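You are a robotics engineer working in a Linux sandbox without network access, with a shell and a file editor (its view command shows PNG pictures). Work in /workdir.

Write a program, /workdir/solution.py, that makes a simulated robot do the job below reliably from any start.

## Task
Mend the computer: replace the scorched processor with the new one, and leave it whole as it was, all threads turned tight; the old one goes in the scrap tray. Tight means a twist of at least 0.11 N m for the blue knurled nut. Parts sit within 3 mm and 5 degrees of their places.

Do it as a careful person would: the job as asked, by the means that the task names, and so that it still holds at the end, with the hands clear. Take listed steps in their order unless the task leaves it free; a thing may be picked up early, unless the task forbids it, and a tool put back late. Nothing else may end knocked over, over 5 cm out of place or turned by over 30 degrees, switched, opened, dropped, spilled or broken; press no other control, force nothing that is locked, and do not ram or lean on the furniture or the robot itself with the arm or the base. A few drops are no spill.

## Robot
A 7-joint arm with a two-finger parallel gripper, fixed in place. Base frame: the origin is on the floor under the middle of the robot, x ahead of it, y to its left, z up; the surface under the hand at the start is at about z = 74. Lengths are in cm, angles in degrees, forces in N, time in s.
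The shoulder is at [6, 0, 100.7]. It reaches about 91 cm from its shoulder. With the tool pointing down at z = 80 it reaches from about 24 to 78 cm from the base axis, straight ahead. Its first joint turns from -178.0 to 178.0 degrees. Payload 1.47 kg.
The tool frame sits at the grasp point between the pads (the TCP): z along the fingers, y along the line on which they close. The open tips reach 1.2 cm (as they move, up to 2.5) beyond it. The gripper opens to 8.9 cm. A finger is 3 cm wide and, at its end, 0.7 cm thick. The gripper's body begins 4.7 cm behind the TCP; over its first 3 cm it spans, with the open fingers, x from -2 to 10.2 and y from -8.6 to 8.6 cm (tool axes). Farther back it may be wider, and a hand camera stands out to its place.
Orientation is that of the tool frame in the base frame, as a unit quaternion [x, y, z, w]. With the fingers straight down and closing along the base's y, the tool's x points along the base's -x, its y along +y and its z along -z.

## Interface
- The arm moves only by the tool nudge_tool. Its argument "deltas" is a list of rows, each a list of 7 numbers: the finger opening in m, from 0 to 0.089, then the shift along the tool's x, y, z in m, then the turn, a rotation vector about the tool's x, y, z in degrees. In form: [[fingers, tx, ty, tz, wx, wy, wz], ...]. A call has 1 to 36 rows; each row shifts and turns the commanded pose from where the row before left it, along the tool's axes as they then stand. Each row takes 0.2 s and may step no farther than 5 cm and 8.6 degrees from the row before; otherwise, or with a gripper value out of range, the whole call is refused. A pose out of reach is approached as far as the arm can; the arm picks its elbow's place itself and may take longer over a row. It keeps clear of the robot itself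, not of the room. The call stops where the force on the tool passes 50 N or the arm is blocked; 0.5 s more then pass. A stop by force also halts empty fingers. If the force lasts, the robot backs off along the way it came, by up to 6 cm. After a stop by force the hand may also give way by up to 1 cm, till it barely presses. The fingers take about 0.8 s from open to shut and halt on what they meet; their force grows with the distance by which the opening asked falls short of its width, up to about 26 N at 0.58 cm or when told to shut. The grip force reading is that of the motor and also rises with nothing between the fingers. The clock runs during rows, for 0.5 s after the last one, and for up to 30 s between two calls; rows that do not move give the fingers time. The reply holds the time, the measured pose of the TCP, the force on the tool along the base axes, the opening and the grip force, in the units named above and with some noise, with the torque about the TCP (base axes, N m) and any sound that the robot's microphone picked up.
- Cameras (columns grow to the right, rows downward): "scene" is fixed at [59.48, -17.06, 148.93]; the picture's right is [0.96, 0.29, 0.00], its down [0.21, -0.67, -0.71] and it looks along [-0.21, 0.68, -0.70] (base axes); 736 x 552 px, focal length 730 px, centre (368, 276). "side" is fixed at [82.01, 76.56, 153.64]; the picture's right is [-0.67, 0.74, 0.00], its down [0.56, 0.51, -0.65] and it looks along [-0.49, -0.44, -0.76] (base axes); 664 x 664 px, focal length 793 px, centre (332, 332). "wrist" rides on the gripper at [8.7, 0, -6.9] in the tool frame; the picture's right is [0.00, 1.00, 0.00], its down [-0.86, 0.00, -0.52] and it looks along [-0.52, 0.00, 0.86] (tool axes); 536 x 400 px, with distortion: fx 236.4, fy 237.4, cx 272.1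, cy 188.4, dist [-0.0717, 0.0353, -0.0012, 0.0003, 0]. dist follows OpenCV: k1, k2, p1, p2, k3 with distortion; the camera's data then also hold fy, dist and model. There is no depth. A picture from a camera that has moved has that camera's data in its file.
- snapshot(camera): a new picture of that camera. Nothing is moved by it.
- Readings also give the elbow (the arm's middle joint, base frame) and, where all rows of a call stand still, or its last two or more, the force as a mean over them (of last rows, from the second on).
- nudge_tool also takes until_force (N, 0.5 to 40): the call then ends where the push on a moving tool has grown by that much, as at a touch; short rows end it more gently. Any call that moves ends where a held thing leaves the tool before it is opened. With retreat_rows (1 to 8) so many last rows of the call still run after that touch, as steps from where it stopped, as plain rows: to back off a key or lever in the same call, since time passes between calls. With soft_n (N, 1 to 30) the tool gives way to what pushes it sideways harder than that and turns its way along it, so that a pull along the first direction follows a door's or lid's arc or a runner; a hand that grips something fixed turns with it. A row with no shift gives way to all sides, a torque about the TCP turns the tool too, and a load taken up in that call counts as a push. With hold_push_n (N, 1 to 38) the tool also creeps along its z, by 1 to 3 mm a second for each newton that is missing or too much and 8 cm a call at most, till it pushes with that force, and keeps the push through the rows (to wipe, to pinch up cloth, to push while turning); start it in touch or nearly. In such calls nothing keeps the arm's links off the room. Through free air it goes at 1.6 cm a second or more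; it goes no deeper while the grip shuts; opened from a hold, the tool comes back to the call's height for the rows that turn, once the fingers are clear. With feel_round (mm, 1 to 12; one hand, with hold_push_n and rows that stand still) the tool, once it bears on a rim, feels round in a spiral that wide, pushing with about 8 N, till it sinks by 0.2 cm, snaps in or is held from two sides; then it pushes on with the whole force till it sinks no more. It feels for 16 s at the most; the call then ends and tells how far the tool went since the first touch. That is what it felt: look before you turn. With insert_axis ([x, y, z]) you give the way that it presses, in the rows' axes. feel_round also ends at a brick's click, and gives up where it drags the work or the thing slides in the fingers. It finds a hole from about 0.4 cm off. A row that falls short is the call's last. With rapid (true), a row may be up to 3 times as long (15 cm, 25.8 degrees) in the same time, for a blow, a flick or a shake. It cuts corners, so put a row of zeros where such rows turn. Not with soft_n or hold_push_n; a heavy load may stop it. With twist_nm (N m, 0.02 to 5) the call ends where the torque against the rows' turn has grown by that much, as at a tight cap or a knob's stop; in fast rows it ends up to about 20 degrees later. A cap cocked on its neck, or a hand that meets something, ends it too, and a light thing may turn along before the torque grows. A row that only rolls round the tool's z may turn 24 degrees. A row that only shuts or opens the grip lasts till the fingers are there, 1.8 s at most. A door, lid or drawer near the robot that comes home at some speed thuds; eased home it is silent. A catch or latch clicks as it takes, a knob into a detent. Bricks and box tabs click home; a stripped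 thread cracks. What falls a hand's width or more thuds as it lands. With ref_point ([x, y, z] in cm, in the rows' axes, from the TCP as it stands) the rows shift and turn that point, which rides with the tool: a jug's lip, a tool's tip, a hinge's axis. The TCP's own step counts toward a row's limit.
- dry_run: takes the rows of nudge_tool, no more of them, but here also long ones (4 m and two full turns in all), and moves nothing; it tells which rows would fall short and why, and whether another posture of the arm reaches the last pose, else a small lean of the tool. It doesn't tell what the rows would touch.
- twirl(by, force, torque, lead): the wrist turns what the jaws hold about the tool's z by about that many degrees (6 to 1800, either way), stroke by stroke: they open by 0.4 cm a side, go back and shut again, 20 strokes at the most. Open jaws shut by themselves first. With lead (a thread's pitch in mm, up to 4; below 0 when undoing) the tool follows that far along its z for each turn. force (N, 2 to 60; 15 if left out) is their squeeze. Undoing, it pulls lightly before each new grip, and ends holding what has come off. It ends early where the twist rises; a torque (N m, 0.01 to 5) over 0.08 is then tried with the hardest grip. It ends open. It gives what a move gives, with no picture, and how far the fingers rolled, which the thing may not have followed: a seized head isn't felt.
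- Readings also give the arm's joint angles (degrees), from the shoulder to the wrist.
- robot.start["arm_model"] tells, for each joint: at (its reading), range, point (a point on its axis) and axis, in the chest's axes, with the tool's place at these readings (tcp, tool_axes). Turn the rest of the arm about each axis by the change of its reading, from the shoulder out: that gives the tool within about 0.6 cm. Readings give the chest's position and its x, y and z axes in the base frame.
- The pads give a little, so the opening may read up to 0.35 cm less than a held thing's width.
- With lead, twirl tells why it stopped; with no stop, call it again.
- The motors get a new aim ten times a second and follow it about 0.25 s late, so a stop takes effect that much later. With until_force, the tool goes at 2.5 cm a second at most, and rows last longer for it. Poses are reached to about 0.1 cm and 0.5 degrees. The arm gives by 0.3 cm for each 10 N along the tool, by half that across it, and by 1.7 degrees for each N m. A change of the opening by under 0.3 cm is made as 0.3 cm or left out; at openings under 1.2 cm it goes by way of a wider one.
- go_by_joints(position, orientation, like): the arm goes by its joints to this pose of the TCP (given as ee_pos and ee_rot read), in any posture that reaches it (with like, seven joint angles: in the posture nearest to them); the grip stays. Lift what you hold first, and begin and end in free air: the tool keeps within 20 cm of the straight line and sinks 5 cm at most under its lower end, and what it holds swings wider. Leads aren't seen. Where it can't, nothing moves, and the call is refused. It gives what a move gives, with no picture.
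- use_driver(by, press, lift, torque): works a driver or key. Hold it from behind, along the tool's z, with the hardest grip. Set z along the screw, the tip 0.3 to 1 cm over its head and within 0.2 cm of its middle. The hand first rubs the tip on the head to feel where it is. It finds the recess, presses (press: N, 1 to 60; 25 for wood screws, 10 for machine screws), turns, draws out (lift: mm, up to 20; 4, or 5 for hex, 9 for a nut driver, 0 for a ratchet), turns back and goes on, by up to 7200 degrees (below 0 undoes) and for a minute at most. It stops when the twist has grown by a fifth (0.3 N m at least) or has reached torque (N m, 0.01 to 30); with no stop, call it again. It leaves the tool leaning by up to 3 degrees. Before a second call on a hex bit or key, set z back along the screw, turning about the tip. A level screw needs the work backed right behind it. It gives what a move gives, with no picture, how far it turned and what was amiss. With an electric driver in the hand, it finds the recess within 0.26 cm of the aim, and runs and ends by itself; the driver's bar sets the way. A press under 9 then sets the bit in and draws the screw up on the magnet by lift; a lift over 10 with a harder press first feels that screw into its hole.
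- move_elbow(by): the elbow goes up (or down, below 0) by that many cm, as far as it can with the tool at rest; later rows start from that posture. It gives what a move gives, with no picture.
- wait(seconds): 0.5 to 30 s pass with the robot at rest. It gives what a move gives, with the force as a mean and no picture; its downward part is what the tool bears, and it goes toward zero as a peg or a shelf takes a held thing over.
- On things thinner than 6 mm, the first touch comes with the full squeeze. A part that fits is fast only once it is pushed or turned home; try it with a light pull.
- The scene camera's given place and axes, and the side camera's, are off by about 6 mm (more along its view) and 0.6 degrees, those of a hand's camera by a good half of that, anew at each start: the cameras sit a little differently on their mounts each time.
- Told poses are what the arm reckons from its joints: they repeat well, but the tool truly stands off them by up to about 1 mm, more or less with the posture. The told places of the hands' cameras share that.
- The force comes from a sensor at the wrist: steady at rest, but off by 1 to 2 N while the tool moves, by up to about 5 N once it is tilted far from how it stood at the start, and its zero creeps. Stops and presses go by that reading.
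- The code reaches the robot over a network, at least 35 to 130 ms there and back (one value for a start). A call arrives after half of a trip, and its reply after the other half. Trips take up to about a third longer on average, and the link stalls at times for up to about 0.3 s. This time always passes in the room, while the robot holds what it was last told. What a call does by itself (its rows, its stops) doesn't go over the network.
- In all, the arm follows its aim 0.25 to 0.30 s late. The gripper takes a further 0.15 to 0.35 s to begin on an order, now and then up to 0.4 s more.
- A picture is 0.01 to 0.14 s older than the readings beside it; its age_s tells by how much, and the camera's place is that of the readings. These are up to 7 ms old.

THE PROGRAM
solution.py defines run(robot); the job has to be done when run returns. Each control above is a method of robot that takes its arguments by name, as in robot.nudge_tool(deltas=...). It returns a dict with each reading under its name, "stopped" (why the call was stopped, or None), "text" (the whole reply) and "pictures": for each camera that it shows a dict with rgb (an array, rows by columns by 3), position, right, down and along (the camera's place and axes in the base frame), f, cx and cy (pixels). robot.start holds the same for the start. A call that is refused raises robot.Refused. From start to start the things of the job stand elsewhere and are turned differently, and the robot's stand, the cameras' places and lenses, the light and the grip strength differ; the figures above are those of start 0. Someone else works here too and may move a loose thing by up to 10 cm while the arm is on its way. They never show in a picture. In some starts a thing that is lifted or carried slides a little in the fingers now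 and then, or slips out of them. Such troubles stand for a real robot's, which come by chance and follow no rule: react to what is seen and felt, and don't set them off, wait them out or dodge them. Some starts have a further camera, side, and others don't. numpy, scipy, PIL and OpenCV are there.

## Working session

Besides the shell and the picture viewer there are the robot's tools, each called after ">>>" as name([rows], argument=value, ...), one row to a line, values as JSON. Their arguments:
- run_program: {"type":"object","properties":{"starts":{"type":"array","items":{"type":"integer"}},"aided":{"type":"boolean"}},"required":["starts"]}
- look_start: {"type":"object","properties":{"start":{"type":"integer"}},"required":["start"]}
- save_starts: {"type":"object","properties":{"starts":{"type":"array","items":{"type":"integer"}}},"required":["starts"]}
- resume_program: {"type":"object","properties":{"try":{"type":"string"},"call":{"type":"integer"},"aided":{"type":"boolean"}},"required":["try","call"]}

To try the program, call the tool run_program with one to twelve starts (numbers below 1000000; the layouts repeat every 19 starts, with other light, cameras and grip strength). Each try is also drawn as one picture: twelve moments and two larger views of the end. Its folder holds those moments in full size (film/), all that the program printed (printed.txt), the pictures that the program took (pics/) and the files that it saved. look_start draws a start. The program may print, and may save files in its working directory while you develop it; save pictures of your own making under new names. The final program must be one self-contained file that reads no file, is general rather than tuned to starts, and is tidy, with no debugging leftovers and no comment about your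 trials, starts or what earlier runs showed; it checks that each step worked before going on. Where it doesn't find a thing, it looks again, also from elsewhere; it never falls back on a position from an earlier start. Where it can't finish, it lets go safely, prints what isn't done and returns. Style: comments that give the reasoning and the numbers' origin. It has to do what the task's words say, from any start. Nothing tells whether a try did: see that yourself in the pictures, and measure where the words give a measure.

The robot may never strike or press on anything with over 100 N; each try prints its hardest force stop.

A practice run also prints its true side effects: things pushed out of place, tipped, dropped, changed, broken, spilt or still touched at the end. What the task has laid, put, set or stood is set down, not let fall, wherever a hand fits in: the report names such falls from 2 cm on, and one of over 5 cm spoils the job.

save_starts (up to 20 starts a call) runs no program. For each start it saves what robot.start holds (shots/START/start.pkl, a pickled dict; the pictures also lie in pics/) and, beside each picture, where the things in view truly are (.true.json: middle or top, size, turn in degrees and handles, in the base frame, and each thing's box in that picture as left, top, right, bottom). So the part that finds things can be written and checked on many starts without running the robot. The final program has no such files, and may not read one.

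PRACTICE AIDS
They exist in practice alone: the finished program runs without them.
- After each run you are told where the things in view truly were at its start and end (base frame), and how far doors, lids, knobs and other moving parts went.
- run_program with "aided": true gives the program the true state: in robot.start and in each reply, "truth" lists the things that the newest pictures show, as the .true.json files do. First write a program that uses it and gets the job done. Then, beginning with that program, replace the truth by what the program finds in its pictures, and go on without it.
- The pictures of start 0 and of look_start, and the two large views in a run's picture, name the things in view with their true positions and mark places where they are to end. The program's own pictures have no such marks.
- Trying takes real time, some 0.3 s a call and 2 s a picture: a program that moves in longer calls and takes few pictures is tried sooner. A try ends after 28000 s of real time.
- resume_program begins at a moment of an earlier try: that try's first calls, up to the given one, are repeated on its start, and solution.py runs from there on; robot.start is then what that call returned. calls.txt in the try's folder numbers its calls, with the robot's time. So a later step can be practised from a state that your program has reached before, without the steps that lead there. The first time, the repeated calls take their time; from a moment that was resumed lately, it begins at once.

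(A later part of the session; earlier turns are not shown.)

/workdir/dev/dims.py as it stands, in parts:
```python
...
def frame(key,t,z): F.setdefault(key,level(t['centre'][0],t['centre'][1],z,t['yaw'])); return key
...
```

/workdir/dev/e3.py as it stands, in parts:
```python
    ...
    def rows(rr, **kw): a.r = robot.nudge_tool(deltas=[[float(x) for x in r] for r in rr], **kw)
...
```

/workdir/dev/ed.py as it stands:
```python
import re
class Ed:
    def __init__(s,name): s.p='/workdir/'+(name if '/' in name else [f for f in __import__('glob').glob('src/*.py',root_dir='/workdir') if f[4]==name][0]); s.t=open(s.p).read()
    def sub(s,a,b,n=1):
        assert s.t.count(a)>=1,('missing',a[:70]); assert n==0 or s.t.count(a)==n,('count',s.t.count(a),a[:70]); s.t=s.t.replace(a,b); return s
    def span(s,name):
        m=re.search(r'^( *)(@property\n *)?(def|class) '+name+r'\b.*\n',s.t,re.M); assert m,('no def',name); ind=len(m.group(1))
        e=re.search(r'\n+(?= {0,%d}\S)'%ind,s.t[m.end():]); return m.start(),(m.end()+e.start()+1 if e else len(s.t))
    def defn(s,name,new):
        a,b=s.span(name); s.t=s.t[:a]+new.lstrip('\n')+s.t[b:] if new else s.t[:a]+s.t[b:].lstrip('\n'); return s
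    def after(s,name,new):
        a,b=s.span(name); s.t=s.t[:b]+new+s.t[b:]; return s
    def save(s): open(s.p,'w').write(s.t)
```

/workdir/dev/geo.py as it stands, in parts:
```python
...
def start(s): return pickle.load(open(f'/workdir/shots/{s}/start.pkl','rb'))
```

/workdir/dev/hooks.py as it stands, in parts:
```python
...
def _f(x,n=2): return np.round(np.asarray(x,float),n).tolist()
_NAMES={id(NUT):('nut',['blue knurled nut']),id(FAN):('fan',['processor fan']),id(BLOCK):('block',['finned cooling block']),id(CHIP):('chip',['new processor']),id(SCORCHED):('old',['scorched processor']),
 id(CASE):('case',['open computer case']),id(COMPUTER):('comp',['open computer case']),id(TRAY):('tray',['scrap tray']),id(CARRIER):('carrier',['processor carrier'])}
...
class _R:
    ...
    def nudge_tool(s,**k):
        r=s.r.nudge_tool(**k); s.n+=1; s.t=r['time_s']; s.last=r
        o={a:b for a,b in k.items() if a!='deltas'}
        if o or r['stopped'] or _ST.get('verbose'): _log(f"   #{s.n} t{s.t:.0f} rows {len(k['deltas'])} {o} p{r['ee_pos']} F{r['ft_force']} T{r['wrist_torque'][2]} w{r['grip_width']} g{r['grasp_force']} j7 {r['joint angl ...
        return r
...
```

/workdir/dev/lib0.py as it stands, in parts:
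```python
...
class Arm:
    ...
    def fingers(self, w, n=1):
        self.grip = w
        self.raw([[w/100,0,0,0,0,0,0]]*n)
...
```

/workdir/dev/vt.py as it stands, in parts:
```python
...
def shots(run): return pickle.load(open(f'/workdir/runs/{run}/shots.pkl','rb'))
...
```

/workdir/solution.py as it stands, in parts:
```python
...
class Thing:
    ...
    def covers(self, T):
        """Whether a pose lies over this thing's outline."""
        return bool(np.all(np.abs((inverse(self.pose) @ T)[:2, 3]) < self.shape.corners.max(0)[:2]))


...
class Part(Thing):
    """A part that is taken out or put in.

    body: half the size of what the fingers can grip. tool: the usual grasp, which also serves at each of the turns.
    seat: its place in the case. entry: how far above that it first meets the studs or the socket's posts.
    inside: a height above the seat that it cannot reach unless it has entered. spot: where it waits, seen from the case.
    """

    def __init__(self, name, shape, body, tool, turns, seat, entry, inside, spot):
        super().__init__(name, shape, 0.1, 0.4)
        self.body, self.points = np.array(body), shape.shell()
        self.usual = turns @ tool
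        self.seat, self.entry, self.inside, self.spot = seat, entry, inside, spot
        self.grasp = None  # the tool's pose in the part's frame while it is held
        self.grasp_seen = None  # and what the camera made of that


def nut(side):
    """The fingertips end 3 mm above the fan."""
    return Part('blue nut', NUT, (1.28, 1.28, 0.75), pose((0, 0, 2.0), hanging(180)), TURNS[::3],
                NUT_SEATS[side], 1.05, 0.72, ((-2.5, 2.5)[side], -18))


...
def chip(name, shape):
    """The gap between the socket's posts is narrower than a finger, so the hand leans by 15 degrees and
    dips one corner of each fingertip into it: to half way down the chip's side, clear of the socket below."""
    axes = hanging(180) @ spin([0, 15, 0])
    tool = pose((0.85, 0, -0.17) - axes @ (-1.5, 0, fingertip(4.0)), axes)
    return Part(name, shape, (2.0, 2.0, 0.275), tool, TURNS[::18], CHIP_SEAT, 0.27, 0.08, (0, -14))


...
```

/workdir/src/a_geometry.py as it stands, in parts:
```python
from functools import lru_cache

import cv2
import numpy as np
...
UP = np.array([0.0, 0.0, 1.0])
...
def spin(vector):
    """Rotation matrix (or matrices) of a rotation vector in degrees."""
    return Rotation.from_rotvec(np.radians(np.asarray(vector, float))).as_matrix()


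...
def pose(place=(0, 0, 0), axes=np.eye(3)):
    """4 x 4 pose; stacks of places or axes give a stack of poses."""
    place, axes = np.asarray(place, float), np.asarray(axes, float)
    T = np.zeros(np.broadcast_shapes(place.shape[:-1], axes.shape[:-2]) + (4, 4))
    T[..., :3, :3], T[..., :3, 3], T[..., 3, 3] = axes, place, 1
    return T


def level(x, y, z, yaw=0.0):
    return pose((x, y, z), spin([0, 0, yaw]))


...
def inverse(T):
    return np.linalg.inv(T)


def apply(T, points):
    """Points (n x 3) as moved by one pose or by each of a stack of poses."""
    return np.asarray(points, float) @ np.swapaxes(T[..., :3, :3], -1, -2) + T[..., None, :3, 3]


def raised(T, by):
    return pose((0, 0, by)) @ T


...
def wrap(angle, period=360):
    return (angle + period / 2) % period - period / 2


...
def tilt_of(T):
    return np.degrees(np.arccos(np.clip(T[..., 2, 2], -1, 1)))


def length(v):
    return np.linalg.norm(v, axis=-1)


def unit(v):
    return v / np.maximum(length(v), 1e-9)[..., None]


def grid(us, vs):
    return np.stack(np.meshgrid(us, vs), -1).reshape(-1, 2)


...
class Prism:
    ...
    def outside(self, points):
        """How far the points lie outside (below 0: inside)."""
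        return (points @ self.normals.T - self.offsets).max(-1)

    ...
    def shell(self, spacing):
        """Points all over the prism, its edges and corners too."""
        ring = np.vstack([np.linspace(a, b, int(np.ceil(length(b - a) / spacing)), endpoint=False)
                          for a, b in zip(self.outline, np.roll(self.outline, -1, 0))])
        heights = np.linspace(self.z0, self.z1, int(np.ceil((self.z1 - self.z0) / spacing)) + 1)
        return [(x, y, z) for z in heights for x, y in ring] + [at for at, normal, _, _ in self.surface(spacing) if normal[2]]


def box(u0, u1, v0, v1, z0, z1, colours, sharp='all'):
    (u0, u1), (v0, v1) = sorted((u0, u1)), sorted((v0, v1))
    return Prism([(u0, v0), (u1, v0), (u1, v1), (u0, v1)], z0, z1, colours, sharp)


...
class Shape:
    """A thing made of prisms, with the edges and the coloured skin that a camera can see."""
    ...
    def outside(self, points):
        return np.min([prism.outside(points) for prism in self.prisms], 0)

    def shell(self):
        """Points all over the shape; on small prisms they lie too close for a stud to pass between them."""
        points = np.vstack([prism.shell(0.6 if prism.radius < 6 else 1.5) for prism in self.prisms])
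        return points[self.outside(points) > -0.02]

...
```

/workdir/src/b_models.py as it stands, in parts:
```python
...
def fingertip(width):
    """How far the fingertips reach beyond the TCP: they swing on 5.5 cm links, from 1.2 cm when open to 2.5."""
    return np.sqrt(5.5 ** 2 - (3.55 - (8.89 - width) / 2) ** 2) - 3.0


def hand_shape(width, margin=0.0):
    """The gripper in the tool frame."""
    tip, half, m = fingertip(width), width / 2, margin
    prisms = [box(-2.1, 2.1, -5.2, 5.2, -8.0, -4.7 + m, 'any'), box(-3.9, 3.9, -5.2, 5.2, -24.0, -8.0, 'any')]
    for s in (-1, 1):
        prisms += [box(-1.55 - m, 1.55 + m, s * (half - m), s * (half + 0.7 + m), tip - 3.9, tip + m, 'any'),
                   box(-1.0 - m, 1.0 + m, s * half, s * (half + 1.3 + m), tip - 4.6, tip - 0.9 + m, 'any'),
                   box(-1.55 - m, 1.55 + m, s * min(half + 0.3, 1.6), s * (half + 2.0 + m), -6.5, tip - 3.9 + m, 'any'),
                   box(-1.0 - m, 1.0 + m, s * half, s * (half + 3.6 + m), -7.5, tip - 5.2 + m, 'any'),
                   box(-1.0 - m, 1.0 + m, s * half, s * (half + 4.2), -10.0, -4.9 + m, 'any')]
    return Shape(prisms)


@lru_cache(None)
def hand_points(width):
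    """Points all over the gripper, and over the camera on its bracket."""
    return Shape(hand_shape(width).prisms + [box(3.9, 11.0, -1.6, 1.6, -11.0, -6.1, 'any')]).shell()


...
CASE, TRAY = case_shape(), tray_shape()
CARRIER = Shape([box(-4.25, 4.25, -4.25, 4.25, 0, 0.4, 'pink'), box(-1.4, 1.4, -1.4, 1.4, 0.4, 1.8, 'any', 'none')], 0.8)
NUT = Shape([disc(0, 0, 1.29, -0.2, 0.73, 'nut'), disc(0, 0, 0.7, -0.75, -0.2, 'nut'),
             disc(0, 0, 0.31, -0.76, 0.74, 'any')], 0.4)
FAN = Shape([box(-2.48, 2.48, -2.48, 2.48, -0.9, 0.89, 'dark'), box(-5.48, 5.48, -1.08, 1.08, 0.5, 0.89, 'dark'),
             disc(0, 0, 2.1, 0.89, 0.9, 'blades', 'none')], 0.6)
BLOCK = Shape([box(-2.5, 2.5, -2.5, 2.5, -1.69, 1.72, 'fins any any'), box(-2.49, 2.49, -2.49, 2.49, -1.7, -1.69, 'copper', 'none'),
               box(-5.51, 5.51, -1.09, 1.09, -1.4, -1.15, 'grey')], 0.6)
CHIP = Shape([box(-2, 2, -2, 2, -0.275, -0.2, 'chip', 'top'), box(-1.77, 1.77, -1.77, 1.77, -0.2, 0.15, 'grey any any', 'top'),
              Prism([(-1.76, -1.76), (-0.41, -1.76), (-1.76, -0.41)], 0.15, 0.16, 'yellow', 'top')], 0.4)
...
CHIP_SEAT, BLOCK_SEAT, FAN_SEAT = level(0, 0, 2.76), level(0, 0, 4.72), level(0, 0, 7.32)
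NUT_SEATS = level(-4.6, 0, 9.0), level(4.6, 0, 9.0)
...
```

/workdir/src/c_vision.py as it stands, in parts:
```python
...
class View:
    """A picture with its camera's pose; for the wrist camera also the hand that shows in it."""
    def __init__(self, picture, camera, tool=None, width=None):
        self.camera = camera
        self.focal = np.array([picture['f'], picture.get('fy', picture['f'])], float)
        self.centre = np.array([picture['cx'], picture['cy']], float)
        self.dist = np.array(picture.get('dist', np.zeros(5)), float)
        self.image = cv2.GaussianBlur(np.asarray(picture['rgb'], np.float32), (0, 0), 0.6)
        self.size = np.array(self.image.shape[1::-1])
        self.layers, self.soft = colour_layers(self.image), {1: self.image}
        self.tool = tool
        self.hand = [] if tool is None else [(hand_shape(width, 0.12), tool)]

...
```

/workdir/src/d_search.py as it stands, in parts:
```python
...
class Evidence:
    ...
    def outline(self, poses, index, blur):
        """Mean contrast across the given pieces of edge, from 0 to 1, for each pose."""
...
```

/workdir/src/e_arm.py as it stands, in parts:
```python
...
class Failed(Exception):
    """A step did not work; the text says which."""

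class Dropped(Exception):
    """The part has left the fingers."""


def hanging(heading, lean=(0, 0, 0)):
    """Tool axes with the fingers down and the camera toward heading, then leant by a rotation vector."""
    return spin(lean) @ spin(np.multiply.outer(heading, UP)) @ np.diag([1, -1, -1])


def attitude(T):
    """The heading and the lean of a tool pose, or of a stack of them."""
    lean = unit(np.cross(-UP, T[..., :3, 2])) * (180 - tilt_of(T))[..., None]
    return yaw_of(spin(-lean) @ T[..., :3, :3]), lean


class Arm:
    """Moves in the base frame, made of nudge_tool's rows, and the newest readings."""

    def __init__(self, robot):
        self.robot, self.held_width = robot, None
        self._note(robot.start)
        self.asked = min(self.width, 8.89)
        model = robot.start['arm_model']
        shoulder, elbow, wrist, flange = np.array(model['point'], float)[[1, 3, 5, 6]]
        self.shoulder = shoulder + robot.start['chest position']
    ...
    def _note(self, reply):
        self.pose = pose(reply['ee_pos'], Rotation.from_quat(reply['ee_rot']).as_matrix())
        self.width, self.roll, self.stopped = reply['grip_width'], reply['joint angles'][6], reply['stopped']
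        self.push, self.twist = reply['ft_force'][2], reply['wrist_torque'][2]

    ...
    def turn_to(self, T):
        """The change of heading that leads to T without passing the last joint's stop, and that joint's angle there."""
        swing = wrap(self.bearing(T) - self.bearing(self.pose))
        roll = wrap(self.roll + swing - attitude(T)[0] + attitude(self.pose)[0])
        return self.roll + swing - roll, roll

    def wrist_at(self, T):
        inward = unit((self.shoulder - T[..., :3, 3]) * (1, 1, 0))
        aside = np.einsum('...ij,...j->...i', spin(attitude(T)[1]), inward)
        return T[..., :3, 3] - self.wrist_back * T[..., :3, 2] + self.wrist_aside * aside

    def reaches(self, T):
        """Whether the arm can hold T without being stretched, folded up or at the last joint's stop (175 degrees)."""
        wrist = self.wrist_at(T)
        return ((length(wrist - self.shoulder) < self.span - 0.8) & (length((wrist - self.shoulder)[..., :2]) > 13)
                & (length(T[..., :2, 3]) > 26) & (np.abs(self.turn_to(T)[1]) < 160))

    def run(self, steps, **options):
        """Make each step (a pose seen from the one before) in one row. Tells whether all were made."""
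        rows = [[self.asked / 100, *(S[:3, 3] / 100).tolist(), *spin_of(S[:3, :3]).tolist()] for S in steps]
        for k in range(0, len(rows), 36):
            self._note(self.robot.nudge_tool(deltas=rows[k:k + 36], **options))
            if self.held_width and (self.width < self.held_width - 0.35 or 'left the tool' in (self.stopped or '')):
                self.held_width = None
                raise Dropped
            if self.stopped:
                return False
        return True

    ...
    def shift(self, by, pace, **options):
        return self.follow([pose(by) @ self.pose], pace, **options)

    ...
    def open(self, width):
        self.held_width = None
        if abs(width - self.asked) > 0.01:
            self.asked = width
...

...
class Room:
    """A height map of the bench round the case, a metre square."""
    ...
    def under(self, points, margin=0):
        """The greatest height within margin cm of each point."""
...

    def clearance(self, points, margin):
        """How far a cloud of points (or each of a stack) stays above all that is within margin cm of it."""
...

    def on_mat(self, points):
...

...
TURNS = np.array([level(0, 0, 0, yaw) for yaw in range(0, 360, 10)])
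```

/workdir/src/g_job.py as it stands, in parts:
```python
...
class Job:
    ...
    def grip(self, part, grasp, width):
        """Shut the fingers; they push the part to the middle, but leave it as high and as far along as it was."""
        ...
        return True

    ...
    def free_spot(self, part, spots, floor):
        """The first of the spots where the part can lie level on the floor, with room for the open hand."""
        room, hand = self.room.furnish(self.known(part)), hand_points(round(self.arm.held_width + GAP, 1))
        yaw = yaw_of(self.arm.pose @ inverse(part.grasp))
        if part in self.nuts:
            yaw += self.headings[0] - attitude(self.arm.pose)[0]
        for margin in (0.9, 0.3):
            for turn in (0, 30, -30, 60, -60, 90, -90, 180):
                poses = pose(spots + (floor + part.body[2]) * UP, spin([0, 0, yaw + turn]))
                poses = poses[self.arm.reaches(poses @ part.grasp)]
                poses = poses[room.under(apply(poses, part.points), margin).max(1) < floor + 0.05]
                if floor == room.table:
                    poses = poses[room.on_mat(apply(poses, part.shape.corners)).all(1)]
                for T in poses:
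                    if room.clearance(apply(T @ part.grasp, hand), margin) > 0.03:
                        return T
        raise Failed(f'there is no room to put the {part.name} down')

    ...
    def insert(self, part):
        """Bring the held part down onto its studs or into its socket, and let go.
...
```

```bash
cd /workdir && cp -r src dev/src_v17 && cat > src/f_parts.py <<'EOF'


# ---------------------------------------------------------------- parts and ways to hold them

GAP = 1.0  # by which the open fingers are wider than a part
STEEPEST = 60  # lean of the hand at which the wrist comes near the table

# The tool's pose in a part's frame, the width that the fingers meet there, and the
# part's pose over a level floor when it is let go again. usual: it serves to put the part in.
Hold = namedtuple('Hold', 'tool width rest usual')


class Thing:
    """Something on the bench. While it is lost, its pose tells where it was last, if anywhere."""

    def __init__(self, name, shape, least_colour, least_share):
        self.name, self.shape, self.pose, self.lost = name, shape, None, True
        self.least_colour, self.least_share = least_colour, least_share

    def shows_in(self, fit):
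        return fit.colour >= self.least_colour and fit.share >= self.least_share

    def covers(self, T):
        """Whether a pose lies over this thing's outline."""
        return bool(np.all(np.abs((inverse(self.pose) @ T)[:2, 3]) < self.shape.corners.max(0)[:2]))


class Part(Thing):
    """A part that is taken out or put in.

    body: half the size of what the fingers can grip. tool: the usual grasp, which also serves at each of the turns.
    seat: its place in the case. entry: how far above that it first meets the studs or the socket's posts.
    inside: a height above the seat that it cannot reach unless it has entered. spot: where it waits, seen from the case.
    """

    def __init__(self, name, shape, body, tool, turns, seat, entry, inside, spot):
        super().__init__(name, shape, 0.1, 0.4)
        self.body, self.points = np.array(body), shape.shell()
        self.usual = turns @ tool
        self.seat, self.entry, self.inside, self.spot = seat, entry, inside, spot
        # It lies still when upright, on either side, and upside down: that many quarter turns from upright.
        self.rests = np.array([pose(body[1 if roll % 180 else 2] * UP, spin([roll, 0, 0])) for roll in (0, 90, -90, 180)])
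        self.wrongness = np.array([0, 1, 1, 2])
        # Each way for the fingers to close: axes with y along it, the width, and the corners in x and z of what bears on a pad.
        u, v, z = body
        self.closings = [(np.eye(3), 2 * v, (-u, -z), (u, z)), (spin([0, 0, 90]), 2 * u, (-v, -z), (v, z)),
                         (spin([90, 0, 0]), 2 * z, (-u, -v), (u, v))]
        self.home = False  # whether it has been left on its seat
        self.hold = None  # how it is held
        self.grasp_seen = None  # and what the camera made of that

    def tidied(self, T, radial):
        """Of the poses that look the same as T, the one to go by: for two-eared parts the least turned."""
        if self.shape in (FAN, BLOCK) and self.pose is not None and T[:3, 0] @ self.pose[:3, 0] < 0:
            return T @ TURNS[18]
        return T

    def random_grasps(self, rng, count=12000):
        """Tool poses with a fair part of a pad on the part; their widths, and a cost for how little and how far out that is."""
        for axes, width, low, high in self.closings:
            face = grid(*np.linspace(low, high, 7).T)
            reach = length(face).max()
            across, depth = rng.uniform(-1, 1, (2, count)) * [[reach + 1], [reach + 0.5]]
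            turn = spin(np.outer(rng.uniform(0, 360, count), [0, 1, 0])) @ spin(np.outer(rng.choice([0, 180], count), UP))
            x, z = np.moveaxis(face @ turn[:, ::2, ::2], -1, 0)
            padded = (np.abs(x - across[:, None]) < 1.4) & (z < depth[:, None] - 0.05) & (z > depth[:, None] - 3.5)
            firm = np.minimum(padded.mean(1) * max(np.prod(np.subtract(high, low)) / 5, 1), 1)  # 5 square cm are plenty
            lever = length(padded @ face) / np.maximum(padded.sum(1), 1)
            tools = pose(axes=axes @ turn) @ pose(np.c_[across, 0 * depth, depth - fingertip(width)])
            yield tools[firm > 0.3], width, (1.5 * (1 - firm) + 0.15 * lever)[firm > 0.3]


class Nut(Part):
    """In the usual grasp the fingertips end 3 mm above the fan. The pads bear on a strip of the round head."""

    def __init__(self, side):
        super().__init__('blue nut', NUT, (1.28, 1.28, 0.75), pose((0, 0, 2.0), hanging(180)), TURNS[::3],
                         NUT_SEATS[side], 1.05, 0.72, ((-2.5, 2.5)[side], -18))
        self.closings = [(T[:3, :3], 2.56, (-0.4, -0.2), (0.4, 0.73)) for T in TURNS[:18:3]]
        self.closings += [(spin([90, 0, 0]), 1.5, (-0.5, -0.5), (0.5, 0.5))]

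    def tidied(self, T, radial):
        """Its u is made level, to turn it upright about; where that leaves a choice, u points away from the robot."""
        axis = T[:3, 2]
        u = unit(np.cross(UP, axis) if abs(axis[2]) < 0.98 else radial - (radial @ axis) * axis)
        return pose(T[:3, 3], np.c_[u, np.cross(axis, u), axis])


def fan():
    return Part('fan', FAN, (2.5, 2.5, 0.9), pose((0, 0, 1.68), hanging(180)), TURNS[::18], FAN_SEAT, 1.5, 0.9, (-7.5, -14.5))


def block():
    return Part('cooling block', BLOCK, (2.5, 2.5, 1.7), pose((0, 0, 1.08), hanging(180)), TURNS[::18], BLOCK_SEAT, 6.0, 5.4, (7.5, -14.5))


def chip(name, shape):
    """The gap between the socket's posts is narrower than a finger, so the hand leans by 15 degrees and
    dips one corner of each fingertip into it: to half way down the chip's side, clear of the socket below."""
    axes = hanging(180) @ spin([0, 15, 0])
    tool = pose((0.85, 0, -0.17) - axes @ (-1.5, 0, fingertip(4.0)), axes)
    return Part(name, shape, (2.0, 2.0, 0.275), tool, TURNS[::18], CHIP_SEAT, 0.27, 0.08, (0, -14))


def lean_of(tool):
    return 180 - tilt_of(tool)


def way_out(tool):
    """The steepest way up that slides the open fingers along what is between them, scaled to rise by 1."""
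    way = UP - tool[2, 1] * tool[:3, 1]
    return way / way[2]


class Planner:
    """Chooses how to take a part and where to lay it, in a room furnished with all else."""

    def __init__(self, arm, room, part, rng):
        self.arm, self.room, self.part, self.rng = arm, room, part, rng

    def hand_fits(self, T, tool, width, margin):
        """Whether the open hand can come to the part lying at T, and leave again, margin cm off all else."""
        at = T @ tool
        poses = pose(np.outer([0, 0.7, 1.5, 2.5, 3.5, 4.5], way_out(at))) @ at
        wrist = self.arm.wrist_at(at) + TURNS[::4, :3, 0] * 4 - 9 * UP  # its housing and the room that it needs to swing
        if (self.room.clearance(apply(poses, hand_points(round(width + GAP, 1))), margin).min() < 0.03
                or self.room.clearance(wrist, margin) < 0):
            return False
        return self.slides_off(T, tool, width)

    def slides_off(self, T, tool, width):
        """Whether the fingers miss the rest of the part, such as its ears."""
        at = T @ tool
        poses = pose(np.outer([0, 1, 2, 3, 4.5], way_out(at))) @ at
        points = apply(inverse(poses) @ T, self.part.points)
        return (hand_shape(round(width + GAP, 1)).outside(points).min() > 0.15
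                and hand_shape(round(width + 0.5, 1)).outside(points[0]).min() > 0.15)

    def usual_hold(self, T, heading):
        """The usual hold with the camera most nearly toward a heading, or None if the part lies badly for it."""
        part, width = self.part, 2 * self.part.body[1]
        for tool in part.usual[np.argsort(np.abs(wrap(attitude(T @ part.usual)[0] - heading)))]:
            if tilt_of(T) < 2 and self.arm.reaches(T @ tool) and self.hand_fits(T, tool, width, 0.15):
                return Hold(tool, width, part.rests[0], True)
        return None

    def any_hold(self, T):
        """The best hold on a part that has fallen, to lay it down as nearly upright as one move can; or None.

        The hand can turn a part by about a quarter turn, so one that is upside down goes by way of its side.
        Where a fingertip would reach the floor first, the part is let go up to 1.2 cm above it.
        """
        part, options = self.part, []
        for tools, width, cost in part.random_grasps(self.rng):
            corners, up = hand_shape(round(width + GAP, 1), 0, True).corners, T @ tools
            fit = (lean_of(up) < STEEPEST) & (np.abs(up[:, 2, 1]) < 0.72)
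            fit[fit] = self.arm.reaches(up[fit]) & (self.room.clearance(apply(up[fit], corners), 0.15) > 0.08) if fit.any() else []
            tools, cost = tools[fit], cost[fit] + 0.5 * (lean_of(up[fit]) / STEEPEST) ** 2
            for rest, wrongness in zip(part.rests, part.wrongness):
                down = rest @ tools
                fall = np.maximum(0.1 - apply(down, corners)[..., 2].min(1, initial=0.1), 0)
                total = cost + 3 * wrongness + fall + 0.5 * (lean_of(down) / STEEPEST) ** 2
                for k in np.flatnonzero((lean_of(down) < STEEPEST) & (np.abs(down[:, 2, 1]) < 0.05) & (fall < 1.2)):
                    hold = Hold(tools[k], width, raised(rest, fall[k]), False)
                    options += [(total[k], hold, 0.45), (total[k] + 0.5, hold, 0.15)]
        for _, hold, margin in sorted(options, key=lambda option: option[0]):
            if self.hand_fits(T, hold.tool, hold.width, margin) and self.slides_off(hold.rest, hold.tool, hold.width):
                return hold
        return None

    def free_spot(self, spots, floor, yaw, heading):
        """The pose at which to let the held part go: at the first of the spots with room for it and the hand,
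        turned as little from yaw as may be, and where it can be taken up again."""
        part, room, hold = self.part, self.room, self.part.hold
        for margin in (0.9, 0.3):
            for turn in sorted(range(-150, 181, 30), key=abs):
                poses = pose(spots + floor * UP, spin([0, 0, yaw + turn])) @ hold.rest
                poses = poses[self.arm.reaches(poses @ hold.tool)]
                poses = poses[room.under(apply(poses, part.points), margin).max(1) < floor + 0.05]
                if floor == room.table:
                    poses = poses[room.on_mat(apply(poses, part.shape.corners)).all(1)]
                for T in poses:
                    if self.hand_fits(T, hold.tool, hold.width, margin) and self.leaves_room(T, heading):
                        return T
        raise Failed(f'there is no room to put the {part.name} down')

    def leaves_room(self, T, heading):
        """Whether the next hold will be possible: the usual one, or else one that leans to the other side."""
        hold = self.part.hold
        if hold.usual:
            return True
        if tilt_of(T) < 2:
            return self.usual_hold(T, heading) is not None
        closing = (T @ hold.tool)[:3, 1]
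        hands = pose(T[:3, 3] + 3 * UP, hanging(np.full(2, attitude(T @ hold.tool)[0]), np.outer([-50, 50], closing)))
        return self.room.clearance(apply(hands, hand_points(round(hold.width + GAP, 1))), 0.9).min() > -6 and self.arm.reaches(hands).all()
EOF
```

```text
(no output)
```

```bash
cd /workdir/dev && cat > /tmp/e.py <<'EOF'
from ed import Ed
Ed('a').sub("from functools import lru_cache\n","from collections import namedtuple\nfrom functools import lru_cache\n").save()
b=Ed('b')
b.sub('''def hand_shape(width, margin=0.0):
    """The gripper in the tool frame."""''','''@lru_cache(None)
def hand_shape(width, margin=0.0):
    """The gripper in the tool frame, with the camera on its bracket."""''')
b.sub("box(-3.9, 3.9, -5.2, 5.2, -24.0, -8.0, 'any')]","box(-3.9, 3.9, -5.2, 5.2, -24.0, -8.0, 'any'),\n              box(3.9, 11.0, -1.6, 1.6, -11.0, -6.1, 'any')]")
b.sub('''    """Points all over the gripper, and over the camera on its bracket."""
    return Shape(hand_shape(width).prisms + [box(3.9, 11.0, -1.6, 1.6, -11.0, -6.1, 'any')]).shell()''','''    return hand_shape(width).shell()''')
b.save()
Ed('c').sub("hand_shape(width, 0.12)","hand_shape(round(width, 2), 0.12)").save()
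e=Ed('e')
e.sub('''class Arm:
''','''def lean_of(tool):
    return 180 - tilt_of(tool)


class Arm:
''')
e.sub("* (180 - tilt_of(T))[..., None]","* lean_of(T)[..., None]")
e.sub('''        """Whether the arm can hold T without being stretched, folded up or at the last joint's stop (175 degrees)."""''',
'''        """Whether the arm can hold T without being stretched, folded up or at the last joint's stop (175 degrees).

        The more the hand leans, the less well that joint's angle is foreseen.
        """''')
e.sub("(np.abs(self.turn_to(T)[1]) < 160))","(np.abs(self.turn_to(T)[1]) < 160 - 0.4 * lean_of(T)))")
e.sub('''            self._note(self.robot.nudge_tool(deltas=rows[k:k + 36], **options))
''','''            try:
                self._note(self.robot.nudge_tool(deltas=rows[k:k + 36], **options))
            except self.robot.Refused as refusal:
                raise Failed(f'a move was refused: {refusal}') from refusal
''')
e.sub("                raise Dropped\n","                raise Dropped('it slipped out of the fingers')\n")
e.sub('''class Dropped(Exception):
    """The part has left the fingers."""''','''class Dropped(Failed):
    """The part has left the fingers."""''')
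e.defn('feel_to','''
    def feel_to(self, z, pace=0.06, way=UP):
        """Go up or down to a height unless something is in the way. Tells whether it got there.

        The reading is off by up to 2 N in motion, so a touch is taken as 2.5 N and has to come twice at one height.
        """
        sign = np.sign(z - self.z)
        for _ in range(6):
            before = self.z
            if not self.shift((z - self.z) * way, pace, until_force=2.5) and sign * (self.z - before) < 0.12:
                return False
            if sign * (z - self.z) < 0.05 and not self.stopped:
                break
        return not self.stopped
''')
e.save()
f=Ed('f')
f.defn('lean_of','')
f.sub('''        # It lies still when upright, on either side, and upside down: that many quarter turns from upright.
''','''        # It lies still when upright, on either side, and upside down.
''')
f.sub("        self.wrongness = np.array([0, 1, 1, 2])\n","")
f.sub("hand_shape(round(width + GAP, 1), 0, True)","hand_shape(round(width + GAP, 1))")
f.sub("for rest, wrongness in zip(part.rests, part.wrongness):","for rest in part.rests:")
f.sub("3 * wrongness + fall","tilt_of(rest) / 30 + fall")
f.sub('''            fit[fit] = self.arm.reaches(up[fit]) & (self.room.clearance(apply(up[fit], corners), 0.15) > 0.08) if fit.any() else []
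''','''            fit &= self.arm.reaches(up)
            fit[fit] = self.room.clearance(apply(up[fit], corners), 0.15) > 0.08
''')
f.defn('free_spot','''
    def free_spots(self, spots, floor, yaw):
        """Poses at which to let the held part go, roomy ones first: for each turn from yaw, the first spot that will do."""
        part, room, hold = self.part, self.room, self.part.hold
        for margin in (0.9, 0.3) if tilt_of(hold.rest) < 2 else (3.0, 0.9, 0.3):
            for turn in sorted(range(-150, 181, 30), key=abs):
                poses = pose(spots + floor * UP, spin([0, 0, yaw + turn])) @ hold.rest
                poses = poses[self.arm.reaches(poses @ hold.tool)]
                poses = poses[room.under(apply(poses, part.points), margin).max(1) < floor + 0.05]
                if floor == room.table:
                    poses = poses[room.on_mat(apply(poses, part.shape.corners)).all(1)]
                yield from islice((T for T in poses if self.hand_fits(T, hold.tool, hold.width, min(margin, 0.9))), 1)
''')
f.defn('leaves_room','''
    def leads_on(self, T):
        """Whether a part that is let go at T can be taken up again: by the usual hold, or to turn it further upright."""
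        T = raised(T, -self.room.clearance(apply(T, self.part.shape.corners), 0))
        if tilt_of(T) < 2:
            return self.usual_hold(T, 0) is not None
        hold = self.any_hold(T)
        return hold is not None and tilt_of(hold.rest) < tilt_of(T) - 45
''')
f.save()
Ed('a').sub("from functools import lru_cache\n","from functools import lru_cache\nfrom itertools import islice\n").save()
EOF
python3 /tmp/e.py
cat > /workdir/dev/t9.py <<'EOF'
import sys,pickle,glob,time,numpy as np
for f in sorted(glob.glob('/workdir/src/[a-f]_*.py')): exec(compile(open(f).read(),f,'exec'))
sys.path.insert(0,'/workdir/dev')
np.set_printoptions(suppress=True,linewidth=200,precision=2)
st=pickle.load(open('/workdir/shots/0/start.pkl','rb'))
class R: start=st
arm=Arm(R)
S=pickle.load(open('/workdir/runs/017_start0/shots.pkl','rb'))
def mk(s): return View(s['pic'],s['camera'],*((pose(s['p'],s['R']),s['w']) if s['cam']=='wrist' else ()))
K=S[7]['known']; C=K[0]
room=Room(C,[mk(s) for s in S[:5]],[(CASE,C),(TRAY,K[1]),(CARRIER,K[2])])
rng=np.random.default_rng(0)
def show(h,T):
    if h is None: return 'None'
    return f"w{h.width} rest tilt {tilt_of(h.rest):.0f} z {h.rest[2,3]:.2f} lean up {lean_of(T@h.tool):.0f} down {lean_of(h.rest@h.tool):.0f} tip {apply(h.tool,[(0,0,fingertip(h.width))])[0]}"
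if __name__=='__main__':
  for part in (Nut(0),fan(),block(),chip('c',CHIP)):
    P=Planner(arm,room,part,rng)
    for r in part.rests[[0,1,3]]:
      for yaw in (0,90):
        T=C@level(0,-16,0,yaw)@r; t=time.time(); h=P.any_hold(T)
        print(part.name,'tilt %.0f yaw %d'%(tilt_of(T),yaw),show(h,T),'%.1fs'%(time.time()-t))
EOF
python3 t9.py
```

```text
Traceback (most recent call last):
  File "/tmp/e.py", line 1, in <module>
    from ed import Ed
ModuleNotFoundError: No module named 'ed'
Traceback (most recent call last):
  File "/workdir/dev/t9.py", line 2, in <module>
    for f in sorted(glob.glob('/workdir/src/[a-f]_*.py')): exec(compile(open(f).read(),f,'exec'))
                                                           ~~~~^^^^^^^^^^^^^^^^^^^^^^^^^^^^^^^^^^
  File "/workdir/src/f_parts.py", line 10, in <module>
    Hold = namedtuple('Hold', 'tool width rest usual')
           ^^^^^^^^^^
NameError: name 'namedtuple' is not defined
```

```bash
cd /workdir/dev && PYTHONPATH=. python3 /tmp/e.py && python3 t9.py
```

```text
blue nut tilt 0 yaw 0 w2.56 rest tilt 0 z 0.75 lean up 0 down 0 tip [-0.62  0.36 -0.25] 0.2s
blue nut tilt 0 yaw 90 w2.56 rest tilt 0 z 0.75 lean up 0 down 0 tip [ 0.47  0.   -0.37] 0.1s
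blue nut tilt 90 yaw 0 w2.56 rest tilt 0 z 1.66 lean up 47 down 43 tip [-0.   -0.06 -0.44] 0.1s
blue nut tilt 90 yaw 90 w2.56 rest tilt 0 z 1.18 lean up 56 down 34 tip [-0.    0.15 -0.27] 0.1s
blue nut tilt 180 yaw 0 w2.56 rest tilt 90 z 2.38 lean up 50 down 40 tip [-0.   -1.33 -0.58] 0.1s
blue nut tilt 180 yaw 90 w2.56 rest tilt 90 z 1.62 lean up 51 down 39 tip [-0.   -0.59 -0.51] 0.1s
fan tilt 0 yaw 0 w5.0 rest tilt 0 z 0.90 lean up 2 down 2 tip [-0.27  0.   -0.78] 0.1s
fan tilt 0 yaw 90 w5.0 rest tilt 0 z 0.90 lean up 3 down 3 tip [ 1.19  0.   -0.89] 0.1s
fan tilt 90 yaw 0 w5.0 rest tilt 0 z 1.90 lean up 47 down 43 tip [ 0.    2.29 -0.49] 0.1s
fan tilt 90 yaw 90 w1.8 rest tilt 90 z 2.50 lean up 11 down 11 tip [ 0.42 -1.88  0.  ] 0.5s
fan tilt 180 yaw 0 w5.0 rest tilt 90 z 2.51 lean up 53 down 37 tip [-0.   -1.62 -0.73] 0.1s
fan tilt 180 yaw 90 w5.0 rest tilt 90 z 2.50 lean up 31 down 59 tip [ 0.    0.6  -0.01] 0.1s
cooling block tilt 0 yaw 0 w5.0 rest tilt 0 z 1.70 lean up 4 down 4 tip [ 0.08 -0.   -1.34] 0.1s
cooling block tilt 0 yaw 90 w5.0 rest tilt 0 z 1.70 lean up 1 down 1 tip [-0.02 -0.   -1.26] 0.1s
cooling block tilt 90 yaw 0 w5.0 rest tilt 0 z 2.02 lean up 48 down 42 tip [ 0.    1.03 -0.88] 0.1s
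cooling block tilt 90 yaw 90 w5.0 rest tilt 0 z 1.70 lean up 53 down 37 tip [-0.   -0.83 -0.09] 0.1s
cooling block tilt 180 yaw 0 w5.0 rest tilt 90 z 2.50 lean up 36 down 54 tip [0.   2.48 0.29] 0.2s
cooling block tilt 180 yaw 90 w5.0 rest tilt 90 z 2.50 lean up 42 down 48 tip [-0.   -1.98  0.42] 0.5s
c tilt 0 yaw 0 w4.0 rest tilt 0 z 0.28 lean up 0 down 0 tip [ 0.62  0.   -0.16] 0.1s
c tilt 0 yaw 90 w4.0 rest tilt 0 z 0.28 lean up 0 down 0 tip [ 0.    0.1  -0.24] 0.0s
c tilt 90 yaw 0 w0.55 rest tilt 90 z 2.00 lean up 4 down 4 tip [ 0.16 -1.51  0.  ] 0.1s
c tilt 90 yaw 90 w4.0 rest tilt 0 z 0.79 lean up 50 down 40 tip [-0.   -0.67  0.21] 0.1s
c tilt 180 yaw 0 w4.0 rest tilt 180 z 0.28 lean up 0 down 0 tip [-0.03  0.    0.18] 0.0s
c tilt 180 yaw 90 w4.0 rest tilt 180 z 0.28 lean up 2 down 2 tip [0.   0.11 0.21] 0.0s
```

```bash
cd /workdir/dev && sed -i 's/count=12000/count=100000/' ../src/f_parts.py && python3 t9.py | grep -v "tilt 0 yaw"
```

```text
blue nut tilt 90 yaw 0 w2.56 rest tilt 0 z 1.90 lean up 49 down 41 tip [-0.   -0.07 -0.83] 0.9s
blue nut tilt 90 yaw 90 w2.56 rest tilt 0 z 0.80 lean up 31 down 59 tip [-0.   -0.45  0.59] 1.1s
blue nut tilt 180 yaw 0 w2.56 rest tilt 90 z 2.02 lean up 49 down 41 tip [-0.   -0.96 -0.53] 1.2s
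blue nut tilt 180 yaw 90 w2.56 rest tilt 90 z 1.44 lean up 59 down 31 tip [ 0.    0.6  -0.64] 1.0s
fan tilt 90 yaw 0 w1.8 rest tilt 90 z 2.50 lean up 8 down 8 tip [ 0.21 -1.75  0.  ] 0.7s
fan tilt 90 yaw 90 w5.0 rest tilt 0 z 1.04 lean up 33 down 57 tip [0.   1.62 0.26] 2.0s
fan tilt 180 yaw 0 w5.0 rest tilt 90 z 2.50 lean up 43 down 47 tip [ 0.    0.78 -0.34] 0.5s
fan tilt 180 yaw 90 w5.0 rest tilt 90 z 2.50 lean up 38 down 52 tip [ 0.    0.56 -0.06] 0.5s
cooling block tilt 90 yaw 0 w5.0 rest tilt 0 z 1.70 lean up 46 down 44 tip [0.   0.64 0.1 ] 0.6s
cooling block tilt 90 yaw 90 w5.0 rest tilt 0 z 1.70 lean up 53 down 37 tip [-0.   -0.73 -0.21] 0.7s
cooling block tilt 180 yaw 0 w5.0 rest tilt 90 z 2.50 lean up 34 down 56 tip [0.   2.48 0.69] 1.4s
cooling block tilt 180 yaw 90 w5.0 rest tilt 90 z 2.50 lean up 56 down 34 tip [-0.   -1.84  0.43] 5.1s
c tilt 90 yaw 0 w0.55 rest tilt 90 z 2.00 lean up 0 down 0 tip [ 0.   -1.61  0.  ] 0.5s
c tilt 90 yaw 90 w4.0 rest tilt 0 z 0.70 lean up 60 down 30 tip [-0.   -0.12  0.07] 0.4s
c tilt 180 yaw 0 w4.0 rest tilt 180 z 0.28 lean up 1 down 1 tip [-0.02  0.    0.23] 0.3s
c tilt 180 yaw 90 w4.0 rest tilt 180 z 0.28 lean up 1 down 1 tip [-0.   -0.04  0.19] 0.4s
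```

```bash
cd /workdir/dev && cat > /tmp/e.py <<'EOF'
from ed import Ed
f=Ed('f')
f.defn('random_grasps','''
    def random_grasps(self, T, rng, count=40000):
        """Tool poses that come from above to the part lying at T and put enough of a pad on it, for each way to close.

        With them come the width, and a cost for how little of the pad bears (4 square cm are plenty) and how far off the middle.
        """
        for axes, width, low, high in self.closings:
            down = -(T[:3, :3] @ axes)[2]
            if abs(down[1]) > 0.72:  # one finger would have to go beneath the part
                continue
            face, area = grid(*np.linspace(low, high, 21)[1::2].T), np.prod(np.subtract(high, low))
            across, depth = rng.uniform(-1, 1, (2, count)) * (length(face).max() + [[1.2], [0.5]])
            pitch = np.degrees(np.arctan2(down[0], down[2])) + rng.uniform(-STEEPEST, STEEPEST, count)
            turn = spin(np.outer(pitch, [0, 1, 0])) @ spin(np.outer(rng.choice([0, 180], count), UP))
            x, z = np.moveaxis(face @ turn[:, ::2, ::2], -1, 0)
            padded = (np.abs(x - across[:, None]) < 1.4) & (z < depth[:, None] - 0.05) & (z > depth[:, None] - 3.5)
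            bearing, lever = area * padded.mean(1), length(padded @ face) / np.maximum(padded.sum(1), 1)
            tools = pose(axes=axes @ turn) @ pose(np.c_[across, 0 * depth, depth - fingertip(width)])
            enough = bearing > max(0.17, 0.08 * area)
            yield tools[enough], width, (2 - 2 * np.sqrt(np.minimum(bearing / min(area, 4), 1)) + 0.15 * lever)[enough]
''')
f.sub("part.random_grasps(self.rng)","part.random_grasps(T, self.rng)")
f.sub('''            fit = (lean_of(up) < STEEPEST) & (np.abs(up[:, 2, 1]) < 0.72)
            fit &= self.arm.reaches(up)
''','''            fit = (lean_of(up) < STEEPEST) & self.arm.reaches(up)
''')
f.save()
Ed('e').sub("self.open(width - 0.75)","self.open(max(width - 0.75, 0))").save()
EOF
PYTHONPATH=. python3 /tmp/e.py && python3 t9.py
```

```text
blue nut tilt 0 yaw 0 w2.56 rest tilt 0 z 0.75 lean up 0 down 0 tip [-0.24 -0.14 -0.44] 1.1s
blue nut tilt 0 yaw 90 w2.56 rest tilt 0 z 0.75 lean up 0 down 0 tip [-0.38 -0.22 -0.58] 1.1s
blue nut tilt 90 yaw 0 w2.56 rest tilt 0 z 1.67 lean up 47 down 43 tip [-0.    0.05 -0.35] 0.5s
blue nut tilt 90 yaw 90 w2.56 rest tilt 0 z 0.75 lean up 31 down 59 tip [-0.   -0.43  0.71] 0.5s
blue nut tilt 180 yaw 0 w2.56 rest tilt 90 z 2.08 lean up 50 down 40 tip [-0.   -1.04 -0.52] 0.7s
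blue nut tilt 180 yaw 90 w2.56 rest tilt 90 z 1.60 lean up 60 down 30 tip [ 0.    0.77 -0.66] 0.7s
fan tilt 0 yaw 0 w5.0 rest tilt 0 z 0.90 lean up 1 down 1 tip [-0.03 -0.   -0.88] 0.3s
fan tilt 0 yaw 90 w5.0 rest tilt 0 z 0.90 lean up 1 down 1 tip [ 0.07  0.   -0.76] 0.3s
fan tilt 90 yaw 0 w5.0 rest tilt 0 z 1.99 lean up 48 down 42 tip [ 0.    2.37 -0.65] 0.7s
fan tilt 90 yaw 90 w5.0 rest tilt 0 z 0.90 lean up 33 down 57 tip [0.   1.47 0.44] 2.7s
fan tilt 180 yaw 0 w5.0 rest tilt 90 z 2.50 lean up 42 down 48 tip [ 0.    0.67 -0.18] 0.4s
fan tilt 180 yaw 90 w5.0 rest tilt 90 z 2.50 lean up 31 down 59 tip [0.   0.52 0.05] 0.5s
cooling block tilt 0 yaw 0 w5.0 rest tilt 0 z 1.70 lean up 1 down 1 tip [ 0.1   0.   -1.61] 0.4s
cooling block tilt 0 yaw 90 w5.0 rest tilt 0 z 1.70 lean up 0 down 0 tip [-0.14 -0.   -1.39] 0.4s
cooling block tilt 90 yaw 0 w5.0 rest tilt 0 z 1.71 lean up 45 down 45 tip [-0.   -1.16  0.17] 0.4s
cooling block tilt 90 yaw 90 w5.0 rest tilt 0 z 1.70 lean up 50 down 40 tip [-0.   -0.85 -0.04] 0.5s
cooling block tilt 180 yaw 0 w5.0 rest tilt 90 z 2.62 lean up 32 down 58 tip [0.   2.38 0.09] 2.0s
cooling block tilt 180 yaw 90 w5.0 rest tilt 90 z 2.50 lean up 52 down 38 tip [-0.   -1.78  0.48] 5.8s
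c tilt 0 yaw 0 w4.0 rest tilt 0 z 0.28 lean up 1 down 1 tip [-0.3   0.   -0.27] 0.3s
c tilt 0 yaw 90 w4.0 rest tilt 0 z 0.28 lean up 0 down 0 tip [-0.   -0.12 -0.29] 0.2s
c tilt 90 yaw 0 w0.55 rest tilt 90 z 2.00 lean up 1 down 1 tip [-0.22 -1.83  0.  ] 0.4s
c tilt 90 yaw 90 w4.0 rest tilt 0 z 0.80 lean up 59 down 31 tip [-0.   -0.48 -0.01] 0.4s
c tilt 180 yaw 0 w4.0 rest tilt 90 z 3.07 lean up 37 down 53 tip [ 0.    0.63 -0.69] 0.2s
c tilt 180 yaw 90 w4.0 rest tilt 90 z 2.00 lean up 54 down 36 tip [-0.   -0.67 -0.99] 0.2s
```

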